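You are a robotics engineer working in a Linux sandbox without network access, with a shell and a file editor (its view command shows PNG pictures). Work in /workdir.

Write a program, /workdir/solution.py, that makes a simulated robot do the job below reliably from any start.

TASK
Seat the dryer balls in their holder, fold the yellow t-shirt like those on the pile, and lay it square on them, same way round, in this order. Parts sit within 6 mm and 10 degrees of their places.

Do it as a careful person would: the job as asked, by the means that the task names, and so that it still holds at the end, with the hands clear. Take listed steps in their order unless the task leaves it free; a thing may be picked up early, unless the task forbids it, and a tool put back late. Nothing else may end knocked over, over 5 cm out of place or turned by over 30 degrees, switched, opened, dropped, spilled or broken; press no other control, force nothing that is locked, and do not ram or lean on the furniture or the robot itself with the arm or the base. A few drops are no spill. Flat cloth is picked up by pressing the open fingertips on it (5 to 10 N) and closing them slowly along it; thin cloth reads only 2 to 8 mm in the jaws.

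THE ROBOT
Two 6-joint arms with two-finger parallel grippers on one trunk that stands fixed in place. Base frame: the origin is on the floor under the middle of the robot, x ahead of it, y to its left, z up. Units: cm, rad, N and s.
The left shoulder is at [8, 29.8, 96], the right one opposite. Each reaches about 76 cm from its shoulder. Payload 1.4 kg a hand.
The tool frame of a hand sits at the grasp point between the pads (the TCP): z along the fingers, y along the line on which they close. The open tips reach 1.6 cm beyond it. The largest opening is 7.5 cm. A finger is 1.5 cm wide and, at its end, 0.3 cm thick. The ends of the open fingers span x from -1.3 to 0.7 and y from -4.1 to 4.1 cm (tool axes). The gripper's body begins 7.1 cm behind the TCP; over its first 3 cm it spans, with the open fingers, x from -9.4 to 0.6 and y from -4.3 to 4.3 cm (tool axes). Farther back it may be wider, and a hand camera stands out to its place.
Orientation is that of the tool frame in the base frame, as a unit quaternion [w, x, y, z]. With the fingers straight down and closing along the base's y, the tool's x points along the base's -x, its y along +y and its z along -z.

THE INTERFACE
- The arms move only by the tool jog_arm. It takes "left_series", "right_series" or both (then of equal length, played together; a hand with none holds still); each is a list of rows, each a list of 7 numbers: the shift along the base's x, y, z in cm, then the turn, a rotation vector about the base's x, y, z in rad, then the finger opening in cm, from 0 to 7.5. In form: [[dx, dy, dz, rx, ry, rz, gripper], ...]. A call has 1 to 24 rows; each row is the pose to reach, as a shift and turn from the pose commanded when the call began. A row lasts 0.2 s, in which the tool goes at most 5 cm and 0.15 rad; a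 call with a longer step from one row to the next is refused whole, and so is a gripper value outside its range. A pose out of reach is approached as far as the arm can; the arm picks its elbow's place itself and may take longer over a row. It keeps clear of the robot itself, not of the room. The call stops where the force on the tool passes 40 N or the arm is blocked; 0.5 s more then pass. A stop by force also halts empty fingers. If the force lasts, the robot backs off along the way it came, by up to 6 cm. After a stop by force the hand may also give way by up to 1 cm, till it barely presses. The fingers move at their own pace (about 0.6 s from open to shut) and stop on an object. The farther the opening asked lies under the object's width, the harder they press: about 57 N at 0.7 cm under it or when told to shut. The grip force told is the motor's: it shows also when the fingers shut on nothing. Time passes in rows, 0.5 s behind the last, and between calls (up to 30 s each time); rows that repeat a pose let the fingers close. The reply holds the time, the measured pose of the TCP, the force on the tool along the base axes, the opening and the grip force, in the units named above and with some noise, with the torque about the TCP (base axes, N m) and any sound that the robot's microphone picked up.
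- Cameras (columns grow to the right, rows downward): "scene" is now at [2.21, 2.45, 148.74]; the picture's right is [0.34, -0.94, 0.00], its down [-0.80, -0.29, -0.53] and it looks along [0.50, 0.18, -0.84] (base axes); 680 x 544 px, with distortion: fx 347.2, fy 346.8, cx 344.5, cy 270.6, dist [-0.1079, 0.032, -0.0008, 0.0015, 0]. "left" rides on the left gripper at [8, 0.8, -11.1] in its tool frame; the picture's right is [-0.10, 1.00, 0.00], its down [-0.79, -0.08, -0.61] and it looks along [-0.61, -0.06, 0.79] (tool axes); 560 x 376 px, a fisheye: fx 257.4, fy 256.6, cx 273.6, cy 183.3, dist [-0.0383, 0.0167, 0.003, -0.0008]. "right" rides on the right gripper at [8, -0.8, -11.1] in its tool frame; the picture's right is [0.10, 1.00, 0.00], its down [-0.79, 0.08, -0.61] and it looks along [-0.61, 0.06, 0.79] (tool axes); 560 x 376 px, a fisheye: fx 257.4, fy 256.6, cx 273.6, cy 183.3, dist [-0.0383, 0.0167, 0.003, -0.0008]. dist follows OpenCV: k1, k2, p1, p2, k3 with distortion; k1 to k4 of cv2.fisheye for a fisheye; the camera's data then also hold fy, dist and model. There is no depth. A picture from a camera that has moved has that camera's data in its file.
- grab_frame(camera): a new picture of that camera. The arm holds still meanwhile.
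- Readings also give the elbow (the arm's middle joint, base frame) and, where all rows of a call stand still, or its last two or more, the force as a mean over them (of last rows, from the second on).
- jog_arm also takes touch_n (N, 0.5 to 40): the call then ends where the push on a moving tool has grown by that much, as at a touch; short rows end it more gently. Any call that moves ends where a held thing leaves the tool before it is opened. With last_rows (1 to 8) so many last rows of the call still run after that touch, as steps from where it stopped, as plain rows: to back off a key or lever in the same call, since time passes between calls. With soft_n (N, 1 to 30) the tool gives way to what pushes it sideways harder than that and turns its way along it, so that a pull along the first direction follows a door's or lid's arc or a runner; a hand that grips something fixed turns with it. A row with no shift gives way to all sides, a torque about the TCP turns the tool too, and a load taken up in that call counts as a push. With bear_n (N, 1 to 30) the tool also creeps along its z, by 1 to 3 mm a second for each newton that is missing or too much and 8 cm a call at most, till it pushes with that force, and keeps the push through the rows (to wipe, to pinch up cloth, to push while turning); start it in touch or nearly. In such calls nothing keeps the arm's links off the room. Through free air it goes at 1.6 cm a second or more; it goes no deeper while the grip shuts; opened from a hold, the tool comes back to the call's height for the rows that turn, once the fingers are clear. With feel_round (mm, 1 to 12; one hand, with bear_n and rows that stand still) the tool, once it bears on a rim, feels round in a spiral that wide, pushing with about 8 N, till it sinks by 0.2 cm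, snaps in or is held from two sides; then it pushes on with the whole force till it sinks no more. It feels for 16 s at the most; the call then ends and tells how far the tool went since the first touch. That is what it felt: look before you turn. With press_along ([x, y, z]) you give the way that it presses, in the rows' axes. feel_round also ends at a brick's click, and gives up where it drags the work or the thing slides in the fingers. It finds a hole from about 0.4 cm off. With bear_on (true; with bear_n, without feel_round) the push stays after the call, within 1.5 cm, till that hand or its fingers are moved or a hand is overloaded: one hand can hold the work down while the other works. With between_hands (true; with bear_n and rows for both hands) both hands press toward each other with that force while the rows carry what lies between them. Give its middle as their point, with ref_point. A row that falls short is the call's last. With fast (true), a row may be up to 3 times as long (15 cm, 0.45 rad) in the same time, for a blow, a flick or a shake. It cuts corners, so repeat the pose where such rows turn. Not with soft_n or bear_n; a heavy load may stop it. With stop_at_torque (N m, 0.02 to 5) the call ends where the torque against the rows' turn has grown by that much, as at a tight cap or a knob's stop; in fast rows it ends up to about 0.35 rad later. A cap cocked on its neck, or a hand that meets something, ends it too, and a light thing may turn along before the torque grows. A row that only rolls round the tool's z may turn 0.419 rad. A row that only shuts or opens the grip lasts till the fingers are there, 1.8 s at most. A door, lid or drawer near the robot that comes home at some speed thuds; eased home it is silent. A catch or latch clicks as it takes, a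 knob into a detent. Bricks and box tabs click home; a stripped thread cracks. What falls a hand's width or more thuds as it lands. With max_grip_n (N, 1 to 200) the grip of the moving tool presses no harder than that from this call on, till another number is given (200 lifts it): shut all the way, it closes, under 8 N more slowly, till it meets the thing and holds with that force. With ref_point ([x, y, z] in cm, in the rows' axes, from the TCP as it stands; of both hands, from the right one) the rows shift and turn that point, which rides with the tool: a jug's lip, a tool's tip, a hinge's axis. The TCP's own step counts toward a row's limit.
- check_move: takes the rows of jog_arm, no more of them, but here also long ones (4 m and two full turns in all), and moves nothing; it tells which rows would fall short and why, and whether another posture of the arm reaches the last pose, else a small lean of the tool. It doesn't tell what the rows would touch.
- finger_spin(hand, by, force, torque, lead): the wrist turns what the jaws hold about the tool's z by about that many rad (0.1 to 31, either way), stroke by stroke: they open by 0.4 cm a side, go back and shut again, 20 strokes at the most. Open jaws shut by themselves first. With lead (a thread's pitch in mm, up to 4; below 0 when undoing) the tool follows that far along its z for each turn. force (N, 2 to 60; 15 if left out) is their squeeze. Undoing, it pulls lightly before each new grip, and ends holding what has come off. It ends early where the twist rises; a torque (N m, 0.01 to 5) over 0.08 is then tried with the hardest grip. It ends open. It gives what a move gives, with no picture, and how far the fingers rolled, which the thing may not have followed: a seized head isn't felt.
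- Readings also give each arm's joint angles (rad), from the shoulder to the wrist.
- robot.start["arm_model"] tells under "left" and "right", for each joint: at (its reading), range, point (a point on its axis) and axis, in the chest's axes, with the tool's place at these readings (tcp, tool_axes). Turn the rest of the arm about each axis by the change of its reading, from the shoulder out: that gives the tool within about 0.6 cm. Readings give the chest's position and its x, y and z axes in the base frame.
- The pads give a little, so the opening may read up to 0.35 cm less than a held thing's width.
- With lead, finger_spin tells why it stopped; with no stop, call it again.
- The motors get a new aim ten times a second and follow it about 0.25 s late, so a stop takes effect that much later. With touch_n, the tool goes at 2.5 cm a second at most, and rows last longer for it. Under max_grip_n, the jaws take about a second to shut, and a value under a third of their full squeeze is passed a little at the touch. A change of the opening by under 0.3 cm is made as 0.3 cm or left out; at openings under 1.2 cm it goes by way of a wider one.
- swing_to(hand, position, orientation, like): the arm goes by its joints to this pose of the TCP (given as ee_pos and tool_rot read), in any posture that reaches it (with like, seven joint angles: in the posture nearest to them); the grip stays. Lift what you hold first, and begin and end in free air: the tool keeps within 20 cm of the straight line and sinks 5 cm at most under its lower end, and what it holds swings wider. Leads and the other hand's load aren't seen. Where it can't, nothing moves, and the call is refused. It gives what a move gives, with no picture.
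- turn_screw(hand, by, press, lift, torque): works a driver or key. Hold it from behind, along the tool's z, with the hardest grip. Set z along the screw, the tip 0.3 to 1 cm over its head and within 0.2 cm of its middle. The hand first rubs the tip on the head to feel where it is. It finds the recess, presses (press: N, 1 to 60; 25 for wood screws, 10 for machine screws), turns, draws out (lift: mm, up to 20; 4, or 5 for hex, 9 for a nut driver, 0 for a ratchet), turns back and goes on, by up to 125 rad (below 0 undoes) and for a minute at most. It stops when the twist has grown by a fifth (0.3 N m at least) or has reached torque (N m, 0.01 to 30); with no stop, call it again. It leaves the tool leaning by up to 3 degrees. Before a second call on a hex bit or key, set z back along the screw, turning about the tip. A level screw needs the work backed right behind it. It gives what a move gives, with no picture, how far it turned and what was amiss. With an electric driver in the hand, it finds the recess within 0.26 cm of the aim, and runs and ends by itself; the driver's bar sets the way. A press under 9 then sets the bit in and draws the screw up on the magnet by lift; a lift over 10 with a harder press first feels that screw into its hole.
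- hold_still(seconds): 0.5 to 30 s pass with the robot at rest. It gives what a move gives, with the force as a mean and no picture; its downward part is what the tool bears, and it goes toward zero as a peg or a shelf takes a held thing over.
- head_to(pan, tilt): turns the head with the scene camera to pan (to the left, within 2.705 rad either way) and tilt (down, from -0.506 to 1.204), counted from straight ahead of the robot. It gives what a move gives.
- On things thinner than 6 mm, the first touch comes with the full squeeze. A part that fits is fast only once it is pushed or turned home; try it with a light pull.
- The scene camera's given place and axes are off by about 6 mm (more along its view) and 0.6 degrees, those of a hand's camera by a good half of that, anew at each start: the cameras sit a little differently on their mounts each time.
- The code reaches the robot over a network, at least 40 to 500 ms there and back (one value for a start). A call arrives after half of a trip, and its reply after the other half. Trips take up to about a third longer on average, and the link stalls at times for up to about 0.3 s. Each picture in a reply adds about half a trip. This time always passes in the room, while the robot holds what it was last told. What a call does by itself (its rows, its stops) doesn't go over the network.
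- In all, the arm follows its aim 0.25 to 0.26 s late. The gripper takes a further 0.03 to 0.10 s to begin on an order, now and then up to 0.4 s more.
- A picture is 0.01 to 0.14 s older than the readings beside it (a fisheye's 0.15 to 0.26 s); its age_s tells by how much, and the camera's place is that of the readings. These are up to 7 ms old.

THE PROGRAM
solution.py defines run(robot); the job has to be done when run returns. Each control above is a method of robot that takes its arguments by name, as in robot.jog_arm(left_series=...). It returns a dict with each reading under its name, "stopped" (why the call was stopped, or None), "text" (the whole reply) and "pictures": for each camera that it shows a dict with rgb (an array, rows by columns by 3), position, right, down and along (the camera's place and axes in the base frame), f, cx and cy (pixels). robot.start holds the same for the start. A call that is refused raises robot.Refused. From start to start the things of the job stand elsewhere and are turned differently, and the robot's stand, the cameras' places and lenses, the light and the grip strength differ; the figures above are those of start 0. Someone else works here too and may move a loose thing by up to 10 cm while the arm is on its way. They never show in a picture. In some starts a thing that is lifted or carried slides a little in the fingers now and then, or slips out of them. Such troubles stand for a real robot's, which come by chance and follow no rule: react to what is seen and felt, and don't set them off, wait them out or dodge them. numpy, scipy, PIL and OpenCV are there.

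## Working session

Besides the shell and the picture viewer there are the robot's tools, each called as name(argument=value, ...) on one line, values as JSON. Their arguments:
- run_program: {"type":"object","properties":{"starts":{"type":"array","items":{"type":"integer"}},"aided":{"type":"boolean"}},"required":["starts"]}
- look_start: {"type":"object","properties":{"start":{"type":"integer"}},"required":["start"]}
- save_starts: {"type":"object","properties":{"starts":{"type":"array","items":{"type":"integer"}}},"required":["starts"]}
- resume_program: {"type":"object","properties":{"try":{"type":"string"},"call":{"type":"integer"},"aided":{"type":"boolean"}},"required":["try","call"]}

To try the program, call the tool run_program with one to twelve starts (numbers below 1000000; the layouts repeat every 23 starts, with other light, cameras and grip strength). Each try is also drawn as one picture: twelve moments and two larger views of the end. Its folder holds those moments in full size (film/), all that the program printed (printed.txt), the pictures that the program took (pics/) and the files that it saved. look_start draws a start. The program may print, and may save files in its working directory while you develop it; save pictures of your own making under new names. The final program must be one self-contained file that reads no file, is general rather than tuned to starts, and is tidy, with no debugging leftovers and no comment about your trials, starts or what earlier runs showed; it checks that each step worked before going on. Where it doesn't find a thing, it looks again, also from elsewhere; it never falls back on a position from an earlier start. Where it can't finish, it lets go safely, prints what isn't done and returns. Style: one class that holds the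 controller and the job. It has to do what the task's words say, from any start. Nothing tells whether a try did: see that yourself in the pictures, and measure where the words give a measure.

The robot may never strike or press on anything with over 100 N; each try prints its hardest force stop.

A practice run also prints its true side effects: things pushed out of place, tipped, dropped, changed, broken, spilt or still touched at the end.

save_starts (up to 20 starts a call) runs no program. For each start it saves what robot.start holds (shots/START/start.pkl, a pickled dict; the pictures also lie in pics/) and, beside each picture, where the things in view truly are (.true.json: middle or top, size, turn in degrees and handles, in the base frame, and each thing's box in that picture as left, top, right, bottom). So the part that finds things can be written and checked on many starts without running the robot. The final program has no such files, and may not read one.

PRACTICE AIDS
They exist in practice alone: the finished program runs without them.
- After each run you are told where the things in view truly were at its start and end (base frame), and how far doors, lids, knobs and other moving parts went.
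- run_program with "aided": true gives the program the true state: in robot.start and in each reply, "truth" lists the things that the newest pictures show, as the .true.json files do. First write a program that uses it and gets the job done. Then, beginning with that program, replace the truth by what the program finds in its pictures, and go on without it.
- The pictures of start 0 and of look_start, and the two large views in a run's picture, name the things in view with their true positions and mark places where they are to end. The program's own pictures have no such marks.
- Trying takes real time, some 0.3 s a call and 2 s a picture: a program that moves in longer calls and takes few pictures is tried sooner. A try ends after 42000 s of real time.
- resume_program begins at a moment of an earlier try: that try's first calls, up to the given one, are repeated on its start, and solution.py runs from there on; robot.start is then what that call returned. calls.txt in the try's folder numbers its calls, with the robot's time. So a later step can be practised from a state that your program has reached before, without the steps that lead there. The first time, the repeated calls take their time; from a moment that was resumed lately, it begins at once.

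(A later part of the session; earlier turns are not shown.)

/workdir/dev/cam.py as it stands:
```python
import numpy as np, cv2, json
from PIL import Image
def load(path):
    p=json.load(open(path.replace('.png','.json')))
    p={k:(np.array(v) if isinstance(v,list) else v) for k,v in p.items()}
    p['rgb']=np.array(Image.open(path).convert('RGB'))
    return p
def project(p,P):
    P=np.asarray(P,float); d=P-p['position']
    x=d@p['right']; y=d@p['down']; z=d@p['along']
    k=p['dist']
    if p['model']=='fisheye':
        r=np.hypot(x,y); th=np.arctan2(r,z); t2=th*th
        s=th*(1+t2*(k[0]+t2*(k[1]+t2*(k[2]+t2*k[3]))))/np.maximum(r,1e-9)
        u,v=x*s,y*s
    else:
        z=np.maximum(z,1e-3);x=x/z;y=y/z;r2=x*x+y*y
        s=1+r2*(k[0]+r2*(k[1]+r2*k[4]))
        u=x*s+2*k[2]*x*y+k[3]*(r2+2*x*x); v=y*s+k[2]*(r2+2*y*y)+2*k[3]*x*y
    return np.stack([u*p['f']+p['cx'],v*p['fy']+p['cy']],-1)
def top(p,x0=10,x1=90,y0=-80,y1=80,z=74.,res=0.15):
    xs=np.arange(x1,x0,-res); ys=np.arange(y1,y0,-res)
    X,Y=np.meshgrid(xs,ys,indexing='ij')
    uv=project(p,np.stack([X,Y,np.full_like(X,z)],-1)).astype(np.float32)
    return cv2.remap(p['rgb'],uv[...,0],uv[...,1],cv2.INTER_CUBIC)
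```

run_program(starts=[552,553,554,555,557,558,565,567,568,570,571,573])

```text
start 552: the program ran to its end; ended at 338 s after 161 calls; force stops 0; side effects: none; picture: runs/052_start552/film.png
truly, at the start (base frame, cm): ball holder middle [43.7, 38.6, 75.0], turned -175.0 degrees; dryer ball middle [56.1, 23.4, 76.3], turned 77.0 degrees; dryer ball middle [56.7, 31.7, 76.3], turned 122.0 degrees; dryer ball middle [39.9, -7.6, 76.3], turned 85.0 degrees; yellow t-shirt middle [54.4, -0.3, 76.4], its own corners (two of the hem, then the upper outer ends) [[53.0, 2.1, 74.2], [49.4, 7.1, 74.3], [51.6, 7.7, 74.4], [59.3, -5.5, 74.1]], the middle of its top edge [56.6, 11.5, 74.2], 26% lying open; folded red t-shirt middle [59.0, -22.0, 77.0], turned -113.0 degrees; folded teal t-shirt middle [58.9, -22.9, 75.0], turned -116.0 degrees
truly, at the end (base frame, cm): ball holder middle [43.7, 38.6, 75.0], turned -175.0 degrees; dryer ball middle [43.1, 44.9, 76.9], turned 161.0 degrees; dryer ball middle [43.7, 38.6, 76.9], turned -179.0 degrees; dryer ball middle [43.9, 32.4, 76.9], turned 84.0 degrees; yellow t-shirt middle [57.7, -22.8, 79.5], its own corners (two of the hem, then the upper outer ends) [[65.6, -24.7, 79.1], [61.6, -26.1, 79.1], [58.5, -29.3, 80.8], [62.2, -20.2, 79.0]], the middle of its top edge [66.2, -26.6, 78.5], 26% lying open
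Done.

start 553: the program ran to its end; ended at 398 s after 179 calls; force stops 0; side effects: none; picture: runs/052_start553/film.png
truly, at the start (base frame, cm): ball holder middle [52.7, 18.2, 75.0], turned -144.0 degrees; dryer ball middle [51.1, -11.4, 76.3], turned -2.0 degrees; dryer ball middle [35.4, -5.5, 76.3], turned -89.0 degrees; dryer ball middle [41.3, -13.4, 76.3], turned -111.0 degrees; yellow t-shirt middle [52.0, -30.7, 76.4], its own corners (two of the hem, then the upper outer ends) [[49.7, -29.1, 74.2], [44.4, -26.0, 74.3], [46.2, -24.6, 74.4], [58.6, -33.5, 74.1]], the middle of its top edge [49.2, -19.0, 74.2], 26% lying open
truly, at the end (base frame, cm): ball holder middle [52.7, 18.2, 75.0], turned -144.0 degrees; dryer ball middle [49.3, 23.5, 77.0], turned 51.0 degrees; dryer ball middle [56.3, 13.1, 77.0], turned -62.0 degrees; dryer ball middle [52.2, 18.1, 77.0], turned -85.0 degrees; yellow t-shirt middle [46.5, -67.6, 79.3], its own corners (two of the hem, then the upper outer ends) [[47.9, -59.6, 79.0], [53.7, -65.6, 79.6], [49.2, -66.9, 78.5], [46.6, -64.2, 78.5]], the middle of its top edge [52.8, -60.7, 78.2], 28% lying open
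Not done: lay it on the pile; the t-shirt does not lie square on the pile.

start 554: the program ran to its end; ended at 445 s after 204 calls; force stops 0; side effects: none; picture: runs/052_start554/film.png
truly, at the start (base frame, cm): ball holder middle [49.6, 23.3, 75.0], turned -36.0 degrees; dryer ball middle [50.0, -5.3, 76.3], turned 62.0 degrees; dryer ball middle [37.8, 4.1, 76.3], turned 170.0 degrees; dryer ball middle [41.6, -15.1, 76.3], turned 166.0 degrees; yellow t-shirt middle [57.6, -24.0, 76.4], its own corners (two of the hem, then the upper outer ends) [[56.2, -21.6, 74.2], [52.6, -16.6, 74.3], [54.8, -16.0, 74.4], [62.5, -29.3, 74.1]], the middle of its top edge [60.0, -12.3, 74.2], 26% lying open
truly, at the end (base frame, cm): ball holder middle [49.6, 23.3, 75.0], turned -36.0 degrees; dryer ball middle [49.9, 23.2, 76.9], turned 142.0 degrees; dryer ball middle [53.6, 28.2, 77.0], turned -131.0 degrees; dryer ball middle [46.2, 17.8, 77.0], turned -113.0 degrees; yellow t-shirt middle [61.6, -55.4, 79.7], its own corners (two of the hem, then the upper outer ends) [[69.8, -54.4, 79.0], [67.4, -60.4, 78.9], [66.7, -54.1, 79.8], [58.3, -53.3, 79.3]], the middle of its top edge [72.1, -56.6, 78.2], 26% lying open
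Done.

start 555: the program ran to its end; ended at 372 s after 192 calls; force stops 0; side effects: none; picture: runs/052_start555/film.png
truly, at the start (base frame, cm): ball holder middle [53.6, 25.4, 75.0], turned -124.0 degrees; dryer ball middle [59.9, 0.9, 76.3], turned -140.0 degrees; dryer ball middle [50.2, 3.8, 76.3], turned 8.0 degrees; dryer ball middle [45.0, -27.5, 76.3], turned 131.0 degrees; yellow t-shirt middle [52.9, -17.7, 76.4], its own corners (two of the hem, then the upper outer ends) [[51.9, -15.1, 74.2], [49.2, -9.5, 74.3], [51.4, -9.3, 74.4], [56.9, -23.6, 74.1]], the middle of its top edge [57.1, -6.4, 74.2], 26% lying open
truly, at the end (base frame, cm): ball holder middle [53.6, 25.4, 75.0], turned -124.0 degrees; dryer ball middle [54.1, 25.3, 77.1], turned -114.0 degrees; dryer ball middle [58.8, 21.5, 77.0], turned 24.0 degrees; dryer ball middle [48.7, 28.7, 77.0], turned -165.0 degrees; yellow t-shirt middle [50.7, -55.2, 79.3], its own corners (two of the hem, then the upper outer ends) [[58.8, -50.9, 79.0], [56.0, -58.6, 78.7], [56.2, -59.1, 78.8], [55.3, -54.1, 78.6]], the middle of its top edge [60.6, -53.8, 78.4], 28% lying open
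Done.

start 557: the program ran to its end; ended at 328 s after 161 calls; force stops 0; side effects: none; picture: runs/052_start557/film.png
truly, at the start (base frame, cm): ball holder middle [57.2, 24.7, 75.0], turned 96.0 degrees; dryer ball middle [46.7, 12.0, 76.3], turned -124.0 degrees; dryer ball middle [53.5, 2.8, 76.3], turned -140.0 degrees; dryer ball middle [36.4, -16.6, 76.3], turned 177.0 degrees; yellow t-shirt middle [56.3, -19.5, 76.4], its own corners (two of the hem, then the upper outer ends) [[54.3, -17.6, 74.2], [49.4, -13.8, 74.3], [51.4, -12.6, 74.4], [62.5, -23.2, 74.1]], the middle of its top edge [55.2, -7.6, 74.2], 26% lying open
truly, at the end (base frame, cm): ball holder middle [57.2, 24.7, 75.0], turned 96.0 degrees; dryer ball middle [63.9, 25.6, 77.0], turned -106.0 degrees; dryer ball middle [57.3, 24.9, 76.9], turned -115.0 degrees; dryer ball middle [50.5, 24.2, 77.0], turned -131.0 degrees; yellow t-shirt middle [61.7, -39.4, 79.4], its own corners (two of the hem, then the upper outer ends) [[67.7, -38.3, 78.9], [66.8, -43.7, 78.9], [67.2, -39.1, 78.9], [67.4, -36.0, 79.2]], the middle of its top edge [71.7, -41.8, 78.2], 29% lying open
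Done.

start 558: the program ran to its end; ended at 408 s after 185 calls; force stops 0; side effects: none; picture: runs/052_start558/film.png
truly, at the start (base frame, cm): ball holder middle [43.5, 30.4, 75.0], turned -22.0 degrees; dryer ball middle [53.6, 14.6, 76.3], turned -42.0 degrees; dryer ball middle [37.3, 13.4, 76.3], turned -91.0 degrees; dryer ball middle [43.4, -32.1, 76.3], turned -60.0 degrees; yellow t-shirt middle [49.7, -7.2, 76.4], its own corners (two of the hem, then the upper outer ends) [[47.6, -5.4, 74.2], [42.7, -1.7, 74.3], [44.6, -0.4, 74.4], [56.0, -10.8, 74.1]], the middle of its top edge [48.4, 4.7, 74.2], 26% lying open
truly, at the end (base frame, cm): ball holder middle [43.5, 30.4, 75.0], turned -22.0 degrees; dryer ball middle [43.5, 30.3, 76.9], turned 8.0 degrees; dryer ball middle [46.3, 36.3, 76.9], turned -31.0 degrees; dryer ball middle [41.4, 24.7, 76.9], turned 70.0 degrees; yellow t-shirt middle [54.7, -50.4, 79.3], its own corners (two of the hem, then the upper outer ends) [[61.3, -45.8, 78.9], [61.3, -51.7, 78.7], [59.9, -53.9, 79.5], [57.2, -45.1, 79.0]], the middle of its top edge [63.7, -46.9, 78.7], 29% lying open
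Done.

start 565: the program ran to its end; ended at 331 s after 171 calls; force stops 0; side effects: none; picture: runs/052_start565/film.png
truly, at the start (base frame, cm): ball holder middle [44.6, 28.8, 75.0], turned 76.0 degrees; dryer ball middle [51.5, 11.7, 76.3], turned -100.0 degrees; dryer ball middle [38.1, 8.1, 76.3], turned 146.0 degrees; dryer ball middle [45.3, -23.7, 76.3], turned 152.0 degrees; yellow t-shirt middle [54.1, -10.9, 76.4], its own corners (two of the hem, then the upper outer ends) [[52.5, -8.6, 74.2], [48.6, -3.9, 74.3], [50.7, -3.1, 74.4], [59.3, -15.8, 74.1]], the middle of its top edge [55.6, 1.0, 74.2], 26% lying open
truly, at the end (base frame, cm): ball holder middle [44.6, 28.8, 75.0], turned 76.0 degrees; dryer ball middle [44.7, 28.5, 76.9], turned -82.0 degrees; dryer ball middle [51.1, 26.9, 76.9], turned 175.0 degrees; dryer ball middle [38.7, 30.0, 77.0], turned -126.0 degrees; yellow t-shirt middle [53.5, -43.8, 78.8], its own corners (two of the hem, then the upper outer ends) [[59.8, -40.8, 79.1], [59.3, -48.3, 78.9], [58.0, -43.8, 78.5], [57.9, -43.0, 79.4]], the middle of its top edge [63.4, -44.1, 78.5], 28% lying open
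Not done: lay it on the pile; the t-shirt does not lie square on the pile.

start 567: the program ran to its end; ended at 372 s after 174 calls; force stops 0; side effects: none; picture: runs/052_start567/film.png
truly, at the start (base frame, cm): ball holder middle [58.8, 23.4, 75.0], turned -92.0 degrees; dryer ball middle [37.5, -12.7, 76.3], turned -100.0 degrees; dryer ball middle [39.5, 27.3, 76.3], turned 62.0 degrees; dryer ball middle [42.8, -35.6, 76.3], turned 58.0 degrees; yellow t-shirt middle [56.5, -11.6, 76.4], its own corners (two of the hem, then the upper outer ends) [[54.1, -10.1, 74.2], [48.7, -7.1, 74.3], [50.4, -5.6, 74.4], [63.2, -14.2, 74.1]], the middle of its top edge [53.4, 0.0, 74.2], 26% lying open
truly, at the end (base frame, cm): ball holder middle [58.8, 23.4, 75.0], turned -92.0 degrees; dryer ball middle [58.9, 23.0, 76.9], turned -53.0 degrees; dryer ball middle [64.9, 23.4, 77.1], turned 69.0 degrees; dryer ball middle [52.9, 23.4, 77.0], turned 146.0 degrees; yellow t-shirt middle [60.2, -54.0, 79.4], its own corners (two of the hem, then the upper outer ends) [[65.7, -48.8, 79.4], [67.2, -53.3, 79.4], [65.6, -60.7, 79.1], [58.9, -50.2, 78.9]], the middle of its top edge [69.6, -51.2, 78.2], 28% lying open
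Done.

start 568: the program ran to its end; ended at 406 s after 172 calls; force stops 0; side effects: none; picture: runs/052_start568/film.png
truly, at the start (base frame, cm): ball holder middle [49.9, 32.3, 75.0], turned 148.0 degrees; dryer ball middle [36.7, 14.5, 76.3], turned 28.0 degrees; dryer ball middle [55.5, 12.7, 76.3], turned 153.0 degrees; dryer ball middle [40.9, -21.6, 76.3], turned 107.0 degrees; yellow t-shirt middle [42.9, -7.6, 76.4], its own corners (two of the hem, then the upper outer ends) [[41.5, -5.2, 74.2], [37.8, -0.2, 74.3], [40.0, 0.4, 74.4], [47.9, -12.8, 74.1]], the middle of its top edge [45.1, 4.2, 74.2], 26% lying open
truly, at the end (base frame, cm): ball holder middle [49.9, 32.3, 75.0], turned 148.0 degrees; dryer ball middle [53.7, 38.0, 77.0], turned 79.0 degrees; dryer ball middle [49.8, 32.1, 76.9], turned -164.0 degrees; dryer ball middle [46.9, 27.1, 76.9], turned 179.0 degrees; yellow t-shirt middle [47.1, -50.8, 79.2], its own corners (two of the hem, then the upper outer ends) [[56.5, -49.4, 79.1], [50.0, -57.2, 79.0], [51.9, -58.8, 79.3], [51.6, -48.8, 78.5]], the middle of its top edge [56.0, -54.8, 78.2], 33% lying open; folded red t-shirt middle [47.6, -49.8, 77.0], turned -115.0 degrees; folded teal t-shirt middle [47.5, -50.7, 75.0], turned -118.0 degrees
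Done.

start 570: the program ran to its end; ended at 331 s after 154 calls; force stops 0; side effects: none; picture: runs/052_start570/film.png
truly, at the start (base frame, cm): ball holder middle [50.2, 24.3, 75.0], turned -41.0 degrees; dryer ball middle [32.4, 28.7, 76.3], turned -172.0 degrees; dryer ball middle [29.2, 15.5, 76.3], turned 5.0 degrees; dryer ball middle [34.8, -17.5, 76.3], turned 44.0 degrees; yellow t-shirt middle [47.8, -5.2, 76.4], its own corners (two of the hem, then the upper outer ends) [[46.2, -3.0, 74.2], [42.1, 1.7, 74.3], [44.3, 2.5, 74.4], [53.2, -10.0, 74.1]], the middle of its top edge [49.0, 6.7, 74.2], 27% lying open
truly, at the end (base frame, cm): ball holder middle [50.2, 24.3, 75.0], turned -41.0 degrees; dryer ball middle [53.9, 29.1, 77.0], turned -151.0 degrees; dryer ball middle [50.6, 24.1, 76.9], turned 51.0 degrees; dryer ball middle [45.7, 19.2, 77.0], turned 118.0 degrees; yellow t-shirt middle [49.5, -39.1, 79.6], its own corners (two of the hem, then the upper outer ends) [[56.5, -36.1, 79.1], [54.5, -41.1, 79.2], [50.7, -45.8, 78.8], [54.1, -38.8, 78.5]], the middle of its top edge [59.1, -39.0, 78.2], 26% lying open
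Done.

start 571: the program ran to its end; ended at 354 s after 173 calls; force stops 0; side effects: none; picture: runs/052_start571/film.png
truly, at the start (base frame, cm): ball holder middle [53.1, 37.9, 75.0], turned -44.0 degrees; dryer ball middle [56.9, 14.8, 76.3], turned -16.0 degrees; dryer ball middle [46.4, 11.8, 76.3], turned 180.0 degrees; dryer ball middle [41.2, -18.0, 76.3], turned 148.0 degrees; yellow t-shirt middle [53.9, -6.5, 76.4], its own corners (two of the hem, then the upper outer ends) [[52.3, -4.2, 74.2], [48.3, 0.5, 74.3], [50.5, 1.2, 74.4], [59.2, -11.4, 74.1]], the middle of its top edge [55.3, 5.4, 74.2], 26% lying open
truly, at the end (base frame, cm): ball holder middle [53.1, 37.9, 75.0], turned -44.0 degrees; dryer ball middle [53.0, 38.1, 76.9], turned 10.0 degrees; dryer ball middle [57.5, 42.6, 77.0], turned -139.0 degrees; dryer ball middle [48.9, 33.6, 77.0], turned -139.0 degrees; yellow t-shirt middle [54.6, -38.1, 79.3], its own corners (two of the hem, then the upper outer ends) [[59.9, -33.3, 79.1], [62.8, -40.4, 78.9], [59.7, -38.3, 78.8], [58.7, -32.0, 79.3]], the middle of its top edge [64.1, -36.5, 78.2], 30% lying open; folded red t-shirt middle [55.3, -37.8, 77.0], turned -75.0 degrees
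Done.

start 573: the program ran to its end; ended at 363 s after 187 calls; force stops 0; side effects: none; picture: runs/052_start573/film.png
truly, at the start (base frame, cm): ball holder middle [56.8, 26.1, 75.0], turned 6.0 degrees; dryer ball middle [47.6, 3.5, 76.3], turned 20.0 degrees; dryer ball middle [53.1, -6.4, 76.3], turned 97.0 degrees; dryer ball middle [41.2, -32.4, 76.3], turned -66.0 degrees; yellow t-shirt middle [57.5, -27.0, 76.4], its own corners (two of the hem, then the upper outer ends) [[56.7, -24.4, 74.2], [54.5, -18.6, 74.3], [56.8, -18.6, 74.4], [61.0, -33.3, 74.1]], the middle of its top edge [62.7, -16.2, 74.2], 26% lying open
truly, at the end (base frame, cm): ball holder middle [56.9, 26.1, 75.0], turned 6.0 degrees; dryer ball middle [57.1, 19.8, 77.0], turned 13.0 degrees; dryer ball middle [56.8, 26.4, 77.0], turned 115.0 degrees; dryer ball middle [55.8, 32.3, 77.0], turned -24.0 degrees; yellow t-shirt middle [53.8, -53.4, 79.4], its own corners (two of the hem, then the upper outer ends) [[60.0, -48.7, 79.2], [58.3, -58.3, 78.8], [58.4, -57.5, 78.8], [57.6, -52.3, 78.6]], the middle of its top edge [64.7, -53.4, 77.7], 29% lying open
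Done.
```

```bash
cd /workdir && S=320 C=6 D=32 P='[-1]' Z=79.5 python3 dev/ends.py 052; for s in 552 553 554 555 557 558 565 567 568 570 571 573; do echo "== $s"; grep -E '^DRAG|^WATCH|^RESULT|^PULL|FAILED|STOPPED' runs/052_start$s/log.txt | cut -c1-120; done
```

```text
== 552
DRAG [47.2 -5.8] [ 50.6 -26.9] turn -38.12 lift 14.5 lean 25.0
WATCH [2.1 0. ] -14.7 17.67 17.56
WATCH [ 1.7 -1. ] -4.46 18.12 17.17
WATCH [ 1.2 -1.5] -4.83 18.8 18.01
PULL left [ 54.6 -15.8] [ 53.2 -14.3]
WATCH [-0.3 -0.6] -1.1 19.07 17.64
RESULT [-0.3 -0.6] -1.1 19.07 17.64
== 553
DRAG [ 45.  -10.2] [ 50.4 -76.6] turn 36.64 lift 14.5 lean 25.0
WATCH [1.3 4.4] 16.59 18.82 21.62
WATCH [-1.3  2.3] 10.29 18.19 20.8
WATCH [-2.3  2. ] 12.6 19.76 20.92
RESULT [-2.3  2. ] 12.6 19.76 20.92
FAILED the t-shirt does not lie square on the pile
== 554
DRAG [ 45. -13.] [ 57.4 -62.7] turn -13.15 lift 14.5 lean 25.0
WATCH [ 1.4 -0.7] 12.98 19.55 19.05
WATCH [ 0.5 -0.6] 7.74 19.74 17.89
WATCH [ 0.1 -0.5] 5.08 19.85 17.45
WATCH [-0.3 -0.2] 0.95 20.03 17.48
RESULT [-0.3 -0.2] 0.95 20.03 17.48
== 555
DRAG [ 46.2 -11. ] [ 44.4 -61.2] turn -17.79 lift 14.5 lean 25.0
WATCH [2.5 0.5] -7.79 21.43 19.56
WATCH [ 1.2 -0.9] -1.76 21.26 19.36
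WATCH [ 1.  -0.9] -1.77 21.29 19.37
PULL left [ 44.2 -48.4] [ 43.1 -47.6]
WATCH [ 0.5 -0.7] 4.89 21.21 18.68
PULL right [ 42.8 -62.6] [ 42.2 -61.6]
WATCH [ 0.2 -0.7] 2.71 21.42 18.92
PULL left [ 43.2 -48.4] [ 43.3 -47.5]
WATCH [-0.  -0.5] 4.66 21.66 18.86
RESULT [-0.  -0.5] 4.66 21.66 18.86
== 557
DRAG [44.4 -9.6] [ 54.4 -45.6] turn -18.59 lift 14.5 lean 25.0
WATCH [1.4 0.8] 5.75 19.67 18.15
WATCH [0.4 0.3] 1.46 20.35 18.21
WATCH [0.1 0.1] 2.35 20.54 18.69
RESULT [0.1 0.1] 2.35 20.54 18.69
== 558
DRAG [ 44.  -10.2] [ 50.1 -58.6] turn 6.72 lift 14.5 lean 25.0
WATCH [ 2.1 -0.5] -1.46 18.67 18.96
WATCH [ 1.4 -1.1] -0.85 19.03 18.91
WATCH [ 1.4 -1.2] -0.17 19.19 19.02
PULL left [ 48.2 -44.8] [ 46.7 -43.8]
WATCH [ 0.6 -0.4] 6.33 19.96 19.83
PULL right [ 50.8 -60.8] [ 49.5 -60.2]
WATCH [ 0.2 -0.4] 3.56 20.2 19.66
RESULT [ 0.2 -0.4] 3.56 20.2 19.66
== 565
DRAG [ 45.2 -10.4] [ 48.  -46.1] turn -7.23 lift 14.5 lean 24.33
WATCH [ 4.8 -3.8] -15.27 16.78 16.98
WATCH [ 4.5 -4.8] -10.68 16.72 16.41
WATCH [ 4.8 -5.3] -4.8 16.55 16.7
WATCH [ 4.2 -5.1] -9.28 17.54 16.61
PULL left [ 52.  -38.2] [ 46.9 -34.9]
WATCH [ 0.1 -3.2] -8.7 19.38 16.84
RESULT [ 0.1 -3.2] -8.7 19.38 16.84
FAILED the t-shirt does not lie square on the pile
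== 567
DRAG [ 46.8 -12.6] [ 57.  -62.8] turn 3.82 lift 14.5 lean 25.0
WATCH [ 3.8 -0.6] -10.29 20.34 18.58
WATCH [ 2.8 -2.2] -3.54 20.09 19.34
WATCH [ 2.4 -2.3] -2.55 20.49 19.59
PULL left [ 54.  -51.4] [ 50.9 -50.2]
WATCH [-0.  -0.2] 2.43 20.93 20.01
RESULT [-0.  -0.2] 2.43 20.93 20.01
== 568
DRAG [ 44.8 -12.6] [ 38.7 -55.6] turn -24.96 lift 14.5 lean 19.07
WATCH [3.  1.6] -7.52 20.11 19.08
WATCH [ 1.5 -0.9] -6.07 20.33 19.38
WATCH [ 1.3 -1.1] -5.01 20.83 19.93
PULL left [ 45.  -41.4] [ 43.5 -40.1]
WATCH [ 0.  -0.6] 0.71 20.19 20.35
RESULT [ 0.  -0.6] 0.71 20.19 20.35
== 570
DRAG [ 44.6 -10.4] [ 45.1 -46.6] turn 3.41 lift 14.5 lean 16.97
WATCH [1.8 0.2] 5.75 20.1 17.66
WATCH [0.5 0. ] 3.6 20.27 17.41
WATCH [0.2 0.1] 1.3 20.25 17.39
WATCH [-0.1 -0. ] -0.69 21.12 17.69
RESULT [-0.1 -0. ] -0.69 21.12 17.69
== 571
DRAG [45.4 -6.4] [ 53.6 -45.9] turn 13.38 lift 14.5 lean 22.99
WATCH [ 2.9 -0.9] -3.88 19.22 19.01
WATCH [ 2.2 -1.5] -2.26 19.27 18.91
WATCH [ 2.1 -1.7] -1.74 19.54 19.22
PULL left [ 49.8 -33.2] [ 47.2 -32.3]
WATCH [-0.4 -0. ] 1.25 21.01 18.96
RESULT [-0.4 -0. ] 1.25 21.01 18.96
== 573
  STOPPED 32.2 stopped in row 8 (right hand): the held thing left the tool; the commanded pose is now the measured one [
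DRAG [46.4 -8.8] [ 46.5 -57.9] turn -3.51 lift 14.5 lean 25.0
WATCH [1.9 0.2] 4.25 19.08 17.74
WATCH [ 0.9 -0.2] 0.9 19.72 17.72
WATCH [ 0.6 -0.4] -0.89 20.93 17.46
RESULT [ 0.6 -0.4] -0.89 20.93 17.46
```

View /tmp/a.png

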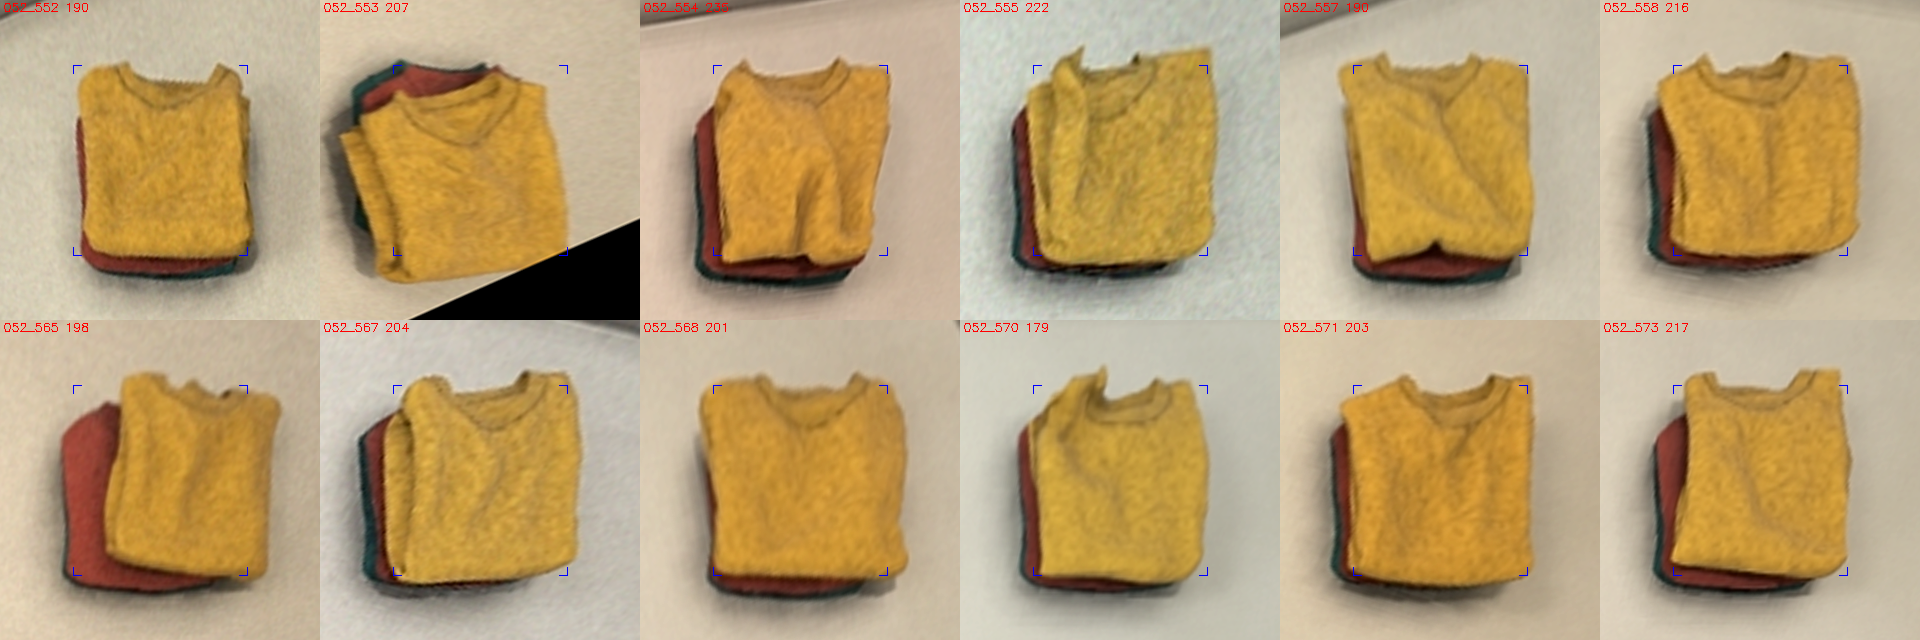

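```bash
cd /workdir && cat dev/tow.py; python3 dev/tow.py 052_start553 052_start565 052_start554 052_start555 052_start570; for s in 553 565; do sed -n '/tow bend/,$p' runs/052_start$s/log.txt | cut -c1-190; done
```

```text
"""tow.py RUN_startS...: all scene pictures after the packet, in the pile's frame"""
import sys,glob,os,re
sys.path.insert(0,'/workdir/dev')
from cam import *
S=int(os.environ.get('S',270)); D=44; C=7; rows=[]
for r in sys.argv[1:]:
    d=glob.glob(f'/workdir/runs/{r}*')[0]; log=open(d+'/log.txt').read()
    t,x,y,w=map(float,re.findall(r'SURVEY (\S+) .* pile \[\s*(\S+)\s+(\S+)\s*\] (\S+)',log)[-1])
    ts=[float(l.split()[1]) for l in open(d+'/calls.txt') if 'grab_frame' in l]
    ps=sorted(p for p in glob.glob(d+'/pics/*.png') if not os.path.basename(p).startswith('000')); ts=ts[len(ts)-len(ps):]
    ims=[]; last=-9
    for u,p in zip(ts,ps):
        if 'scene' in p and u>=t-0.1 and u-last>1.5:
            last=u; P=load(p); g=np.linspace(D/2,-D/2,S); A,B=np.meshgrid(g,g,indexing='ij'); c,s=np.cos(np.radians(w)),np.sin(np.radians(w))
            uv=project(P,np.stack([x+A*c-B*s,y+A*s+B*c,A*0+79.3],-1)).astype(np.float32)
            im=cv2.remap(P['rgb'],uv[...,0],uv[...,1],cv2.INTER_CUBIC)
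            k=S/D; cv2.rectangle(im,(int(S/2-8.7*k),int(S/2-9.5*k)),(int(S/2+8.7*k),int(S/2+9.5*k)),(0,0,255),1)
            cv2.putText(im,os.path.basename(d)[9:]+' t%d'%u,(3,11),0,0.4,(255,0,0),1); ims.append(im)
    rows.append(np.hstack((ims+[ims[0]*0]*C)[:C]))
Image.fromarray(np.vstack(rows)).save('/tmp/a.png')
  tow bend 4 0.4 ok True len 60.92 max x 52.3 r 60.61
DRAG [ 45.  -10.2] [ 50.4 -76.6] turn 36.64 lift 14.5 lean 25.0
  stance [(-44, 25, 36)] gap 99 cost 0.0
  shift right [-0.8  1.7] + [-0.9  0.2] n 151 cost 0.13
  touch right [44.6 -8.2 75.1] target [44.2 -8.5 73.7] goal [43.8 -8.7] [-2.8, -0.8, 7.1]
  closed right 375.9 [44.8 -8.  75.3] [-1.9, -0.8, 6.8] 0.62
  drawn True 385.7 [(array([ 49.3, -74.7,  81.3]), 0.46, [1.5, -0.6, 0.6])]
LOOK 385.7 6209 area 348 []
  packet [ 48.2 -63.3] 54.09 L 18.82 W 21.62 fill 0.86
WATCH [1.3 4.4] 16.59 18.82 21.62
  drawn True 388.8 [(array([ 47.2, -78.5,  81.2]), 0.46, [0.4, 0.4, 0.5])]
LOOK 388.8 6306 area 316 []
  packet [ 47.4 -66.5] 47.79 L 18.19 W 20.8 fill 0.83
WATCH [-1.3  2.3] 10.29 18.19 20.8
LOOK 395.1 6373 area 361 []
  packet [ 46.8 -67.4] 50.1 L 19.76 W 20.92 fill 0.87
WATCH [-2.3  2. ] 12.6 19.76 20.92
RESULT [-2.3  2. ] 12.6 19.76 20.92
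FAILED the t-shirt does not lie square on the pile
  tow bend 4 0.4 ok True len 50.86 max x 65.88 r 59.98
DRAG [ 45.2 -10.4] [ 48.  -46.1] turn -7.23 lift 14.5 lean 24.33
  stance [(-43, 24, 0)] gap 99 cost 0.0
  shift right [-0.2 -0.6] + [ 2.  -1.8] n 92 cost 0.28
  touch right [ 45.6 -10.9  74.5] target [ 45.  -11.   73.7] goal [ 47.6 -13.1] [-2.4, -1.0, 3.9]
  closed right 285.9 [ 48.5 -12.4  74.6] [-1.4, 0.9, 5.6] 0.68
  drawn True 295.6 [(array([ 50.5, -48.9,  79.8]), 0.65, [-2.6, 2.2, -0.3])]
LOOK 295.6 5125 area 224 []
  packet [ 58.1 -43.3] -16.77 L 16.78 W 16.98 fill 0.79
WATCH [ 4.8 -3.8] -15.27 16.78 16.98
  drawn True 298.4 [(array([ 51.4, -51.2,  79.9]), 0.61, [-1.9, 1.1, 0.2])]
LOOK 298.4 5222 area 224 []
  packet [ 57.8 -44.3] -12.18 L 16.72 W 16.41 fill 0.82
WATCH [ 4.5 -4.8] -10.68 16.72 16.41
  drawn True 300.9 [(array([ 52.4, -52.3,  79.9]), 0.61, [-2.5, 1.3, -0.1])]
LOOK 300.9 5311 area 229 []
  packet [ 58.1 -44.8] -6.3 L 16.55 W 16.7 fill 0.83
WATCH [ 4.8 -5.3] -4.8 16.55 16.7
LOOK 311.0 5537 area 236 []
  packet [ 57.5 -44.6] -10.78 L 17.54 W 16.61 fill 0.81
WATCH [ 4.2 -5.1] -9.28 17.54 16.61
PULL left [ 52.  -38.2] [ 46.9 -34.9]
  stance [(50, 0, 0)] gap 99 cost 0.0
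  shift right [-0.2 -0.6] + [-0.2  0. ] n 64 cost 0.11
  touch right [ 51.9 -38.8  78.6] target [ 51.8 -38.8  77.5] goal [ 51.6 -38.8] [-0.8, 0.2, 4.6]
  closed right 320.3 [ 52.2 -39.4  78.6] [-2.8, 0.6, 6.1] 0.61
  drawn True 322.9 [(array([ 46.8, -36. ,  79.6]), 0.42, [2.7, -0.7, -0.3])]
LOOK 329.4 5908 area 287 []
  packet [ 53.4 -42.6] -10.2 L 19.38 W 16.84 fill 0.88
WATCH [ 0.1 -3.2] -8.7 19.38 16.84
RESULT [ 0.1 -3.2] -8.7 19.38 16.84
FAILED the t-shirt does not lie square on the pile
```

View /tmp/a.png

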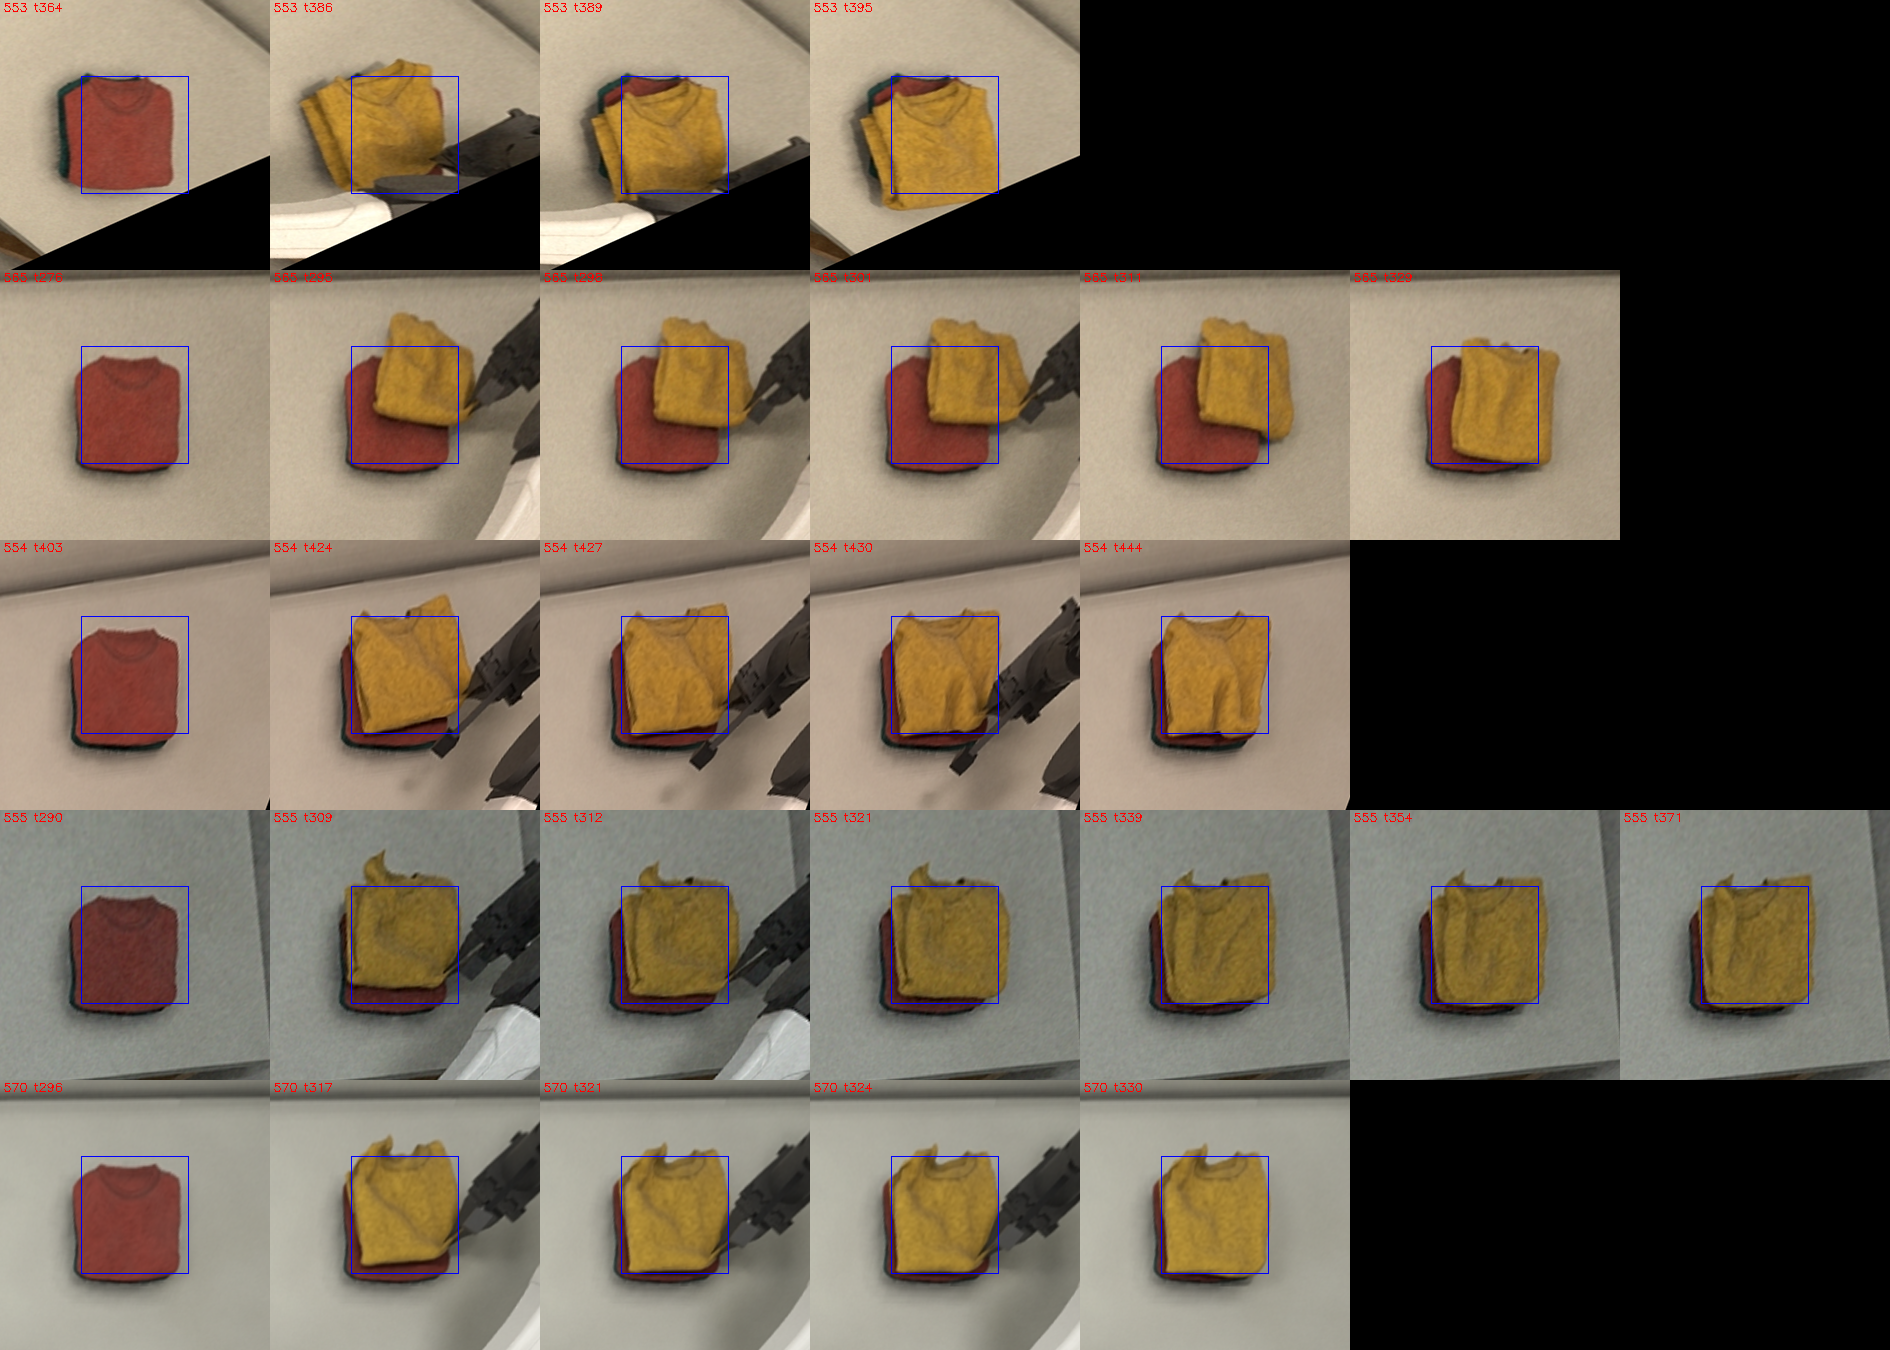

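```bash
cd /workdir && S=300 C=6 python3 dev/packs.py 052; for r in 050 051 052; do for d in runs/${r}_start*; do echo -n "${d#runs/} "; grep -A4 '^DRAG' $d/log.txt | grep -E 'shift|closed' | head -2 | sed 's/  */ /g' | cut -c1-75 | tr '\n' ' '; grep -A4 '^PULL' $d/log.txt | grep shift | head -1 | sed 's/  */ /g'| cut -c1-60 | tr '\n' ' '; echo; done; done
```

```text
050_start507  shift right [-0.5 1.1] + [-0.6 -0.3] n 218 cost 0.1  closed right 347.2 [45.2 -8.9 75.2] [-0.2, -0.2, 4.9] 0.65 
050_start511  shift right [-0.6 0.3] + [0.3 0.9] n 181 cost 0.17  closed right 354.6 [44.6 -5.1 74.7] [-0.8, -0.7, 4.4] 0.68  shift right [-0.4 0.8] + [-0.5 -0.5] n 97 cost 0.18 
050_start514  shift right [ 0.9 -0.9] + [-0.5 -0.4] n 209 cost 0.13  closed right 352.7 [ 46.6 -14.4 74.6] [0.1, -0.2, 9.2] 0.67 
050_start518  shift right [ 0.3 -0.1] + [-0.6 -0.2] n 205 cost 0.15  closed right 322.2 [ 46.3 -14.8 74.5] [-1.7, -0.4, 6.5] 0.74 
050_start519  shift right [-0.2 -1.2] + [-0.3 1. ] n 194 cost 0.23  closed right 294.7 [44.9 -4.9 74.6] [-0.1, 0.0, 5.6] 0.76 
050_start521  shift right [-0.5 -0.1] + [-0.1 0. ] n 228 cost 0.26  closed right 325.2 [45.1 -8.7 75.1] [-0.3, -0.5, 7.5] 0.37  shift right [-0.5 -0.1] + [-0.6 -1.7] n 111 cost 0.21 
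050_start522  shift right [-0.1 0.3] + [-0.2 0.5] n 272 cost 0.22  closed right 390.5 [ 46.7 -10.7 75.3] [0.3, -1.4, 6.6] 0.27 
050_start524  shift right [0.2 1.6] + [-0.4 -0.1] n 230 cost 0.21  closed right 292.9 [45.4 -7.1 75.1] [-0.5, -0.3, 3.7] 0.68 
050_start525  shift right [-0.8 0.2] + [ 0.6 -0.3] n 231 cost 0.19  closed right 323.9 [46.9 -2.9 74.7] [-1.2, -0.4, 5.5] 0.5  shift right [-0.4 0.1] + [-0.2 0.8] n 107 cost 0.16 
050_start526  shift right [ 0.2 -1.1] + [-1. 0.4] n 225 cost 0.19  closed right 287.1 [45. -6. 74.6] [-0.8, -0.7, 4.9] 0.47 
050_start528  shift right [-0.3 1.6] + [-0.3 -0.1] n 214 cost 0.17  closed right 303.0 [45.2 -7.7 74.9] [-1.4, -0.4, 5.0] 0.68  shift right [-0.5 1.6] + [-0.3 -1.5] n 174 cost 0.16 
050_start543  shift right [-0. -0.7] + [0.7 0. ] n 225 cost 0.18  closed right 307.8 [46.1 -6.2 74.8] [0.8, 1.0, 5.7] 0.62 
051_start529 
051_start530  shift right [-1.2 0.6] + [-0.2 -0.4] n 217 cost 0.13  closed right 383.0 [ 44.5 -14.6 75. ] [0.0, -0.6, 5.7] 0.6  shift right [-1.3 0.4] + [-0.9 -2. ] n 108 cost 0.2 
051_start531  shift right [ 0.4 -0.3] + [-0.2 0.2] n 193 cost 0.18  closed right 340.8 [ 46. -10.4 74.2] [-1.2, -0.9, 4.4] 0.54  shift right [ 0.3 -0.2] + [0. 1.3] n 53 cost 0.22 
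051_start533  shift right [-0.3 1.4] + [-0.5 -1.4] n 219 cost 0.24  closed right 322.7 [ 44.7 -10.6 74.7] [-2.4, -0.9, 5.9] 0.66  shift right [-0.6 0.6] + [-1.2 -0.5] n 106 cost 0.12 
051_start536  shift right [-0.2 -0.3] + [-0.5 0.5] n 190 cost 0.22  closed right 365.6 [44.8 -3. 74.4] [-0.5, -0.8, 6.2] 0.67  shift right [-0.5 0. ] + [ 0.1 -0.3] n 116 cost 0.1 
051_start541  shift right [0.6 0.2] + [-0.9 -0.3] n 188 cost 0.23  closed right 386.4 [ 44.5 -13.7 74.5] [0.4, 0.2, 5.5] 0.71  shift right [0.1 0. ] + [ 0.2 -0.7] n 111 cost 0.12 
051_start544  shift right [-0.4 -0.6] + [0.2 0.9] n 193 cost 0.23  closed right 310.6 [44.7 -7.6 75.1] [-1.0, -0.9, 6.2] 0.3  shift right [-0.2 -0.1] + [-0.4 -1.9] n 107 cost 0.19 
051_start545  shift right [ 0.5 -0.2] + [0.3 0.2] n 254 cost 0.29  closed right 315.2 [47.1 -9.5 75.4] [-0.8, -0.2, 5.1] 0.18 
051_start547  shift right [-0.3 -0.3] + [0.1 0.6] n 216 cost 0.11  closed right 274.6 [44.2 -5.9 75. ] [0.0, 0.3, 5.7] 0.53 
051_start548  shift right [-1.6 -1.6] + [1. 0.7] n 194 cost 0.23  closed right 307.5 [44. -7.4 74.6] [-1.7, -1.1, 6.6] 0.57  shift right [-1. -1.2] + [-0.1 -0.3] n 96 cost 0.12 
051_start550  shift right [ 1. -0.6] + [ 0.1 -1.1] n 191 cost 0.21  closed right 394.9 [47.5 -8.8 74.5] [-1.8, 0.2, 5.1] 0.7  shift right [ 1.1 -1.2] + [-0.3 0.3] n 70 cost 0.2 
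051_start566  shift right [0.5 0.2] + [0.4 0.3] n 216 cost 0.21  closed right 309.0 [46.2 -0.5 75. ] [-0.8, -0.1, 4.0] 0.7  shift right [0.7 0.3] + [-0.5 -0.5] n 90 cost 0.17 
052_start552  shift right [1.4 1.5] + [-1.4 -0.4] n 130 cost 0.26  closed right 300.9 [48.6 -4.3 75.5] [-1.4, 0.5, 4.5] 0.7  shift right [1.4 1.5] + [ 0. -0.5] n 94 cost 0.13 
052_start553  shift right [-0.8 1.7] + [-0.9 0.2] n 151 cost 0.13  closed right 375.9 [44.8 -8. 75.3] [-1.9, -0.8, 6.8] 0.62 
052_start554  shift right [-0.2 -0.5] + [-0.7 0. ] n 102 cost 0.18  closed right 414.1 [ 45.9 -13. 74.2] [-1.8, -0.3, 6.3] 0.61 
052_start555  shift right [0.2 0.2] + [-0.3 -0.1] n 120 cost 0.15  closed right 299.8 [ 47.3 -10.7 75.1] [-3.2, -1.0, 6.3] 0.62  shift right [0.2 0.2] + [-0.4 -0.7] n 127 cost 0.15 
052_start557  shift right [0.2 0.3] + [-0.6 0.2] n 76 cost 0.23  closed right 304.3 [45.5 -8.7 75.2] [-0.5, 0.5, 6.5] 0.64 
052_start558  shift right [-0.9 0.4] + [ 0.4 -0.1] n 172 cost 0.24  closed right 348.1 [44.8 -9.5 74.9] [-2.1, 0.6, 7.0] 0.55  shift right [-0.9 0.4] + [-0.5 -0.7] n 101 cost 0.13 
052_start565  shift right [-0.2 -0.6] + [ 2. -1.8] n 92 cost 0.28  closed right 285.9 [ 48.5 -12.4 74.6] [-1.4, 0.9, 5.6] 0.68  shift right [-0.2 -0.6] + [-0.2 0. ] n 64 cost 0.11 
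052_start567  shift right [0. 1.3] + [0.6 0. ] n 133 cost 0.25  closed right 332.9 [ 48.5 -10.8 75.5] [-1.7, 1.0, 6.6] 0.71  shift right [0. 1.3] + [-0.6 -1.3] n 128 cost 0.18 
052_start568  shift right [0.3 1.9] + [ 0.2 -0.5] n 182 cost 0.3  closed right 350.8 [ 46.5 -10.9 75.3] [-0.5, 0.0, 5.9] 0.36  shift right [0.3 1.9] + [ 0. -0.9] n 91 cost 0.13 
052_start570  shift right [0.1 0.9] + [-0.7 -0.3] n 204 cost 0.15  closed right 308.1 [45.4 -9.6 75.3] [0.0, 0.9, 8.3] 0.64 
052_start571  shift right [-1. -1.2] + [-0.4 0.3] n 115 cost 0.3  closed right 317.6 [45.4 -6.9 75.1] [-1.3, 0.0, 6.0] 0.58  shift right [-1. -1.2] + [-0.6 -0.1] n 110 cost 0.23 
052_start573  shift right [ 1.8 -2. ] + [-0.5 0.1] n 108 cost 0.27  closed right 345.7 [ 49.5 -10.4 74.8] [-0.1, -0.5, 5.4] 0.47 
```

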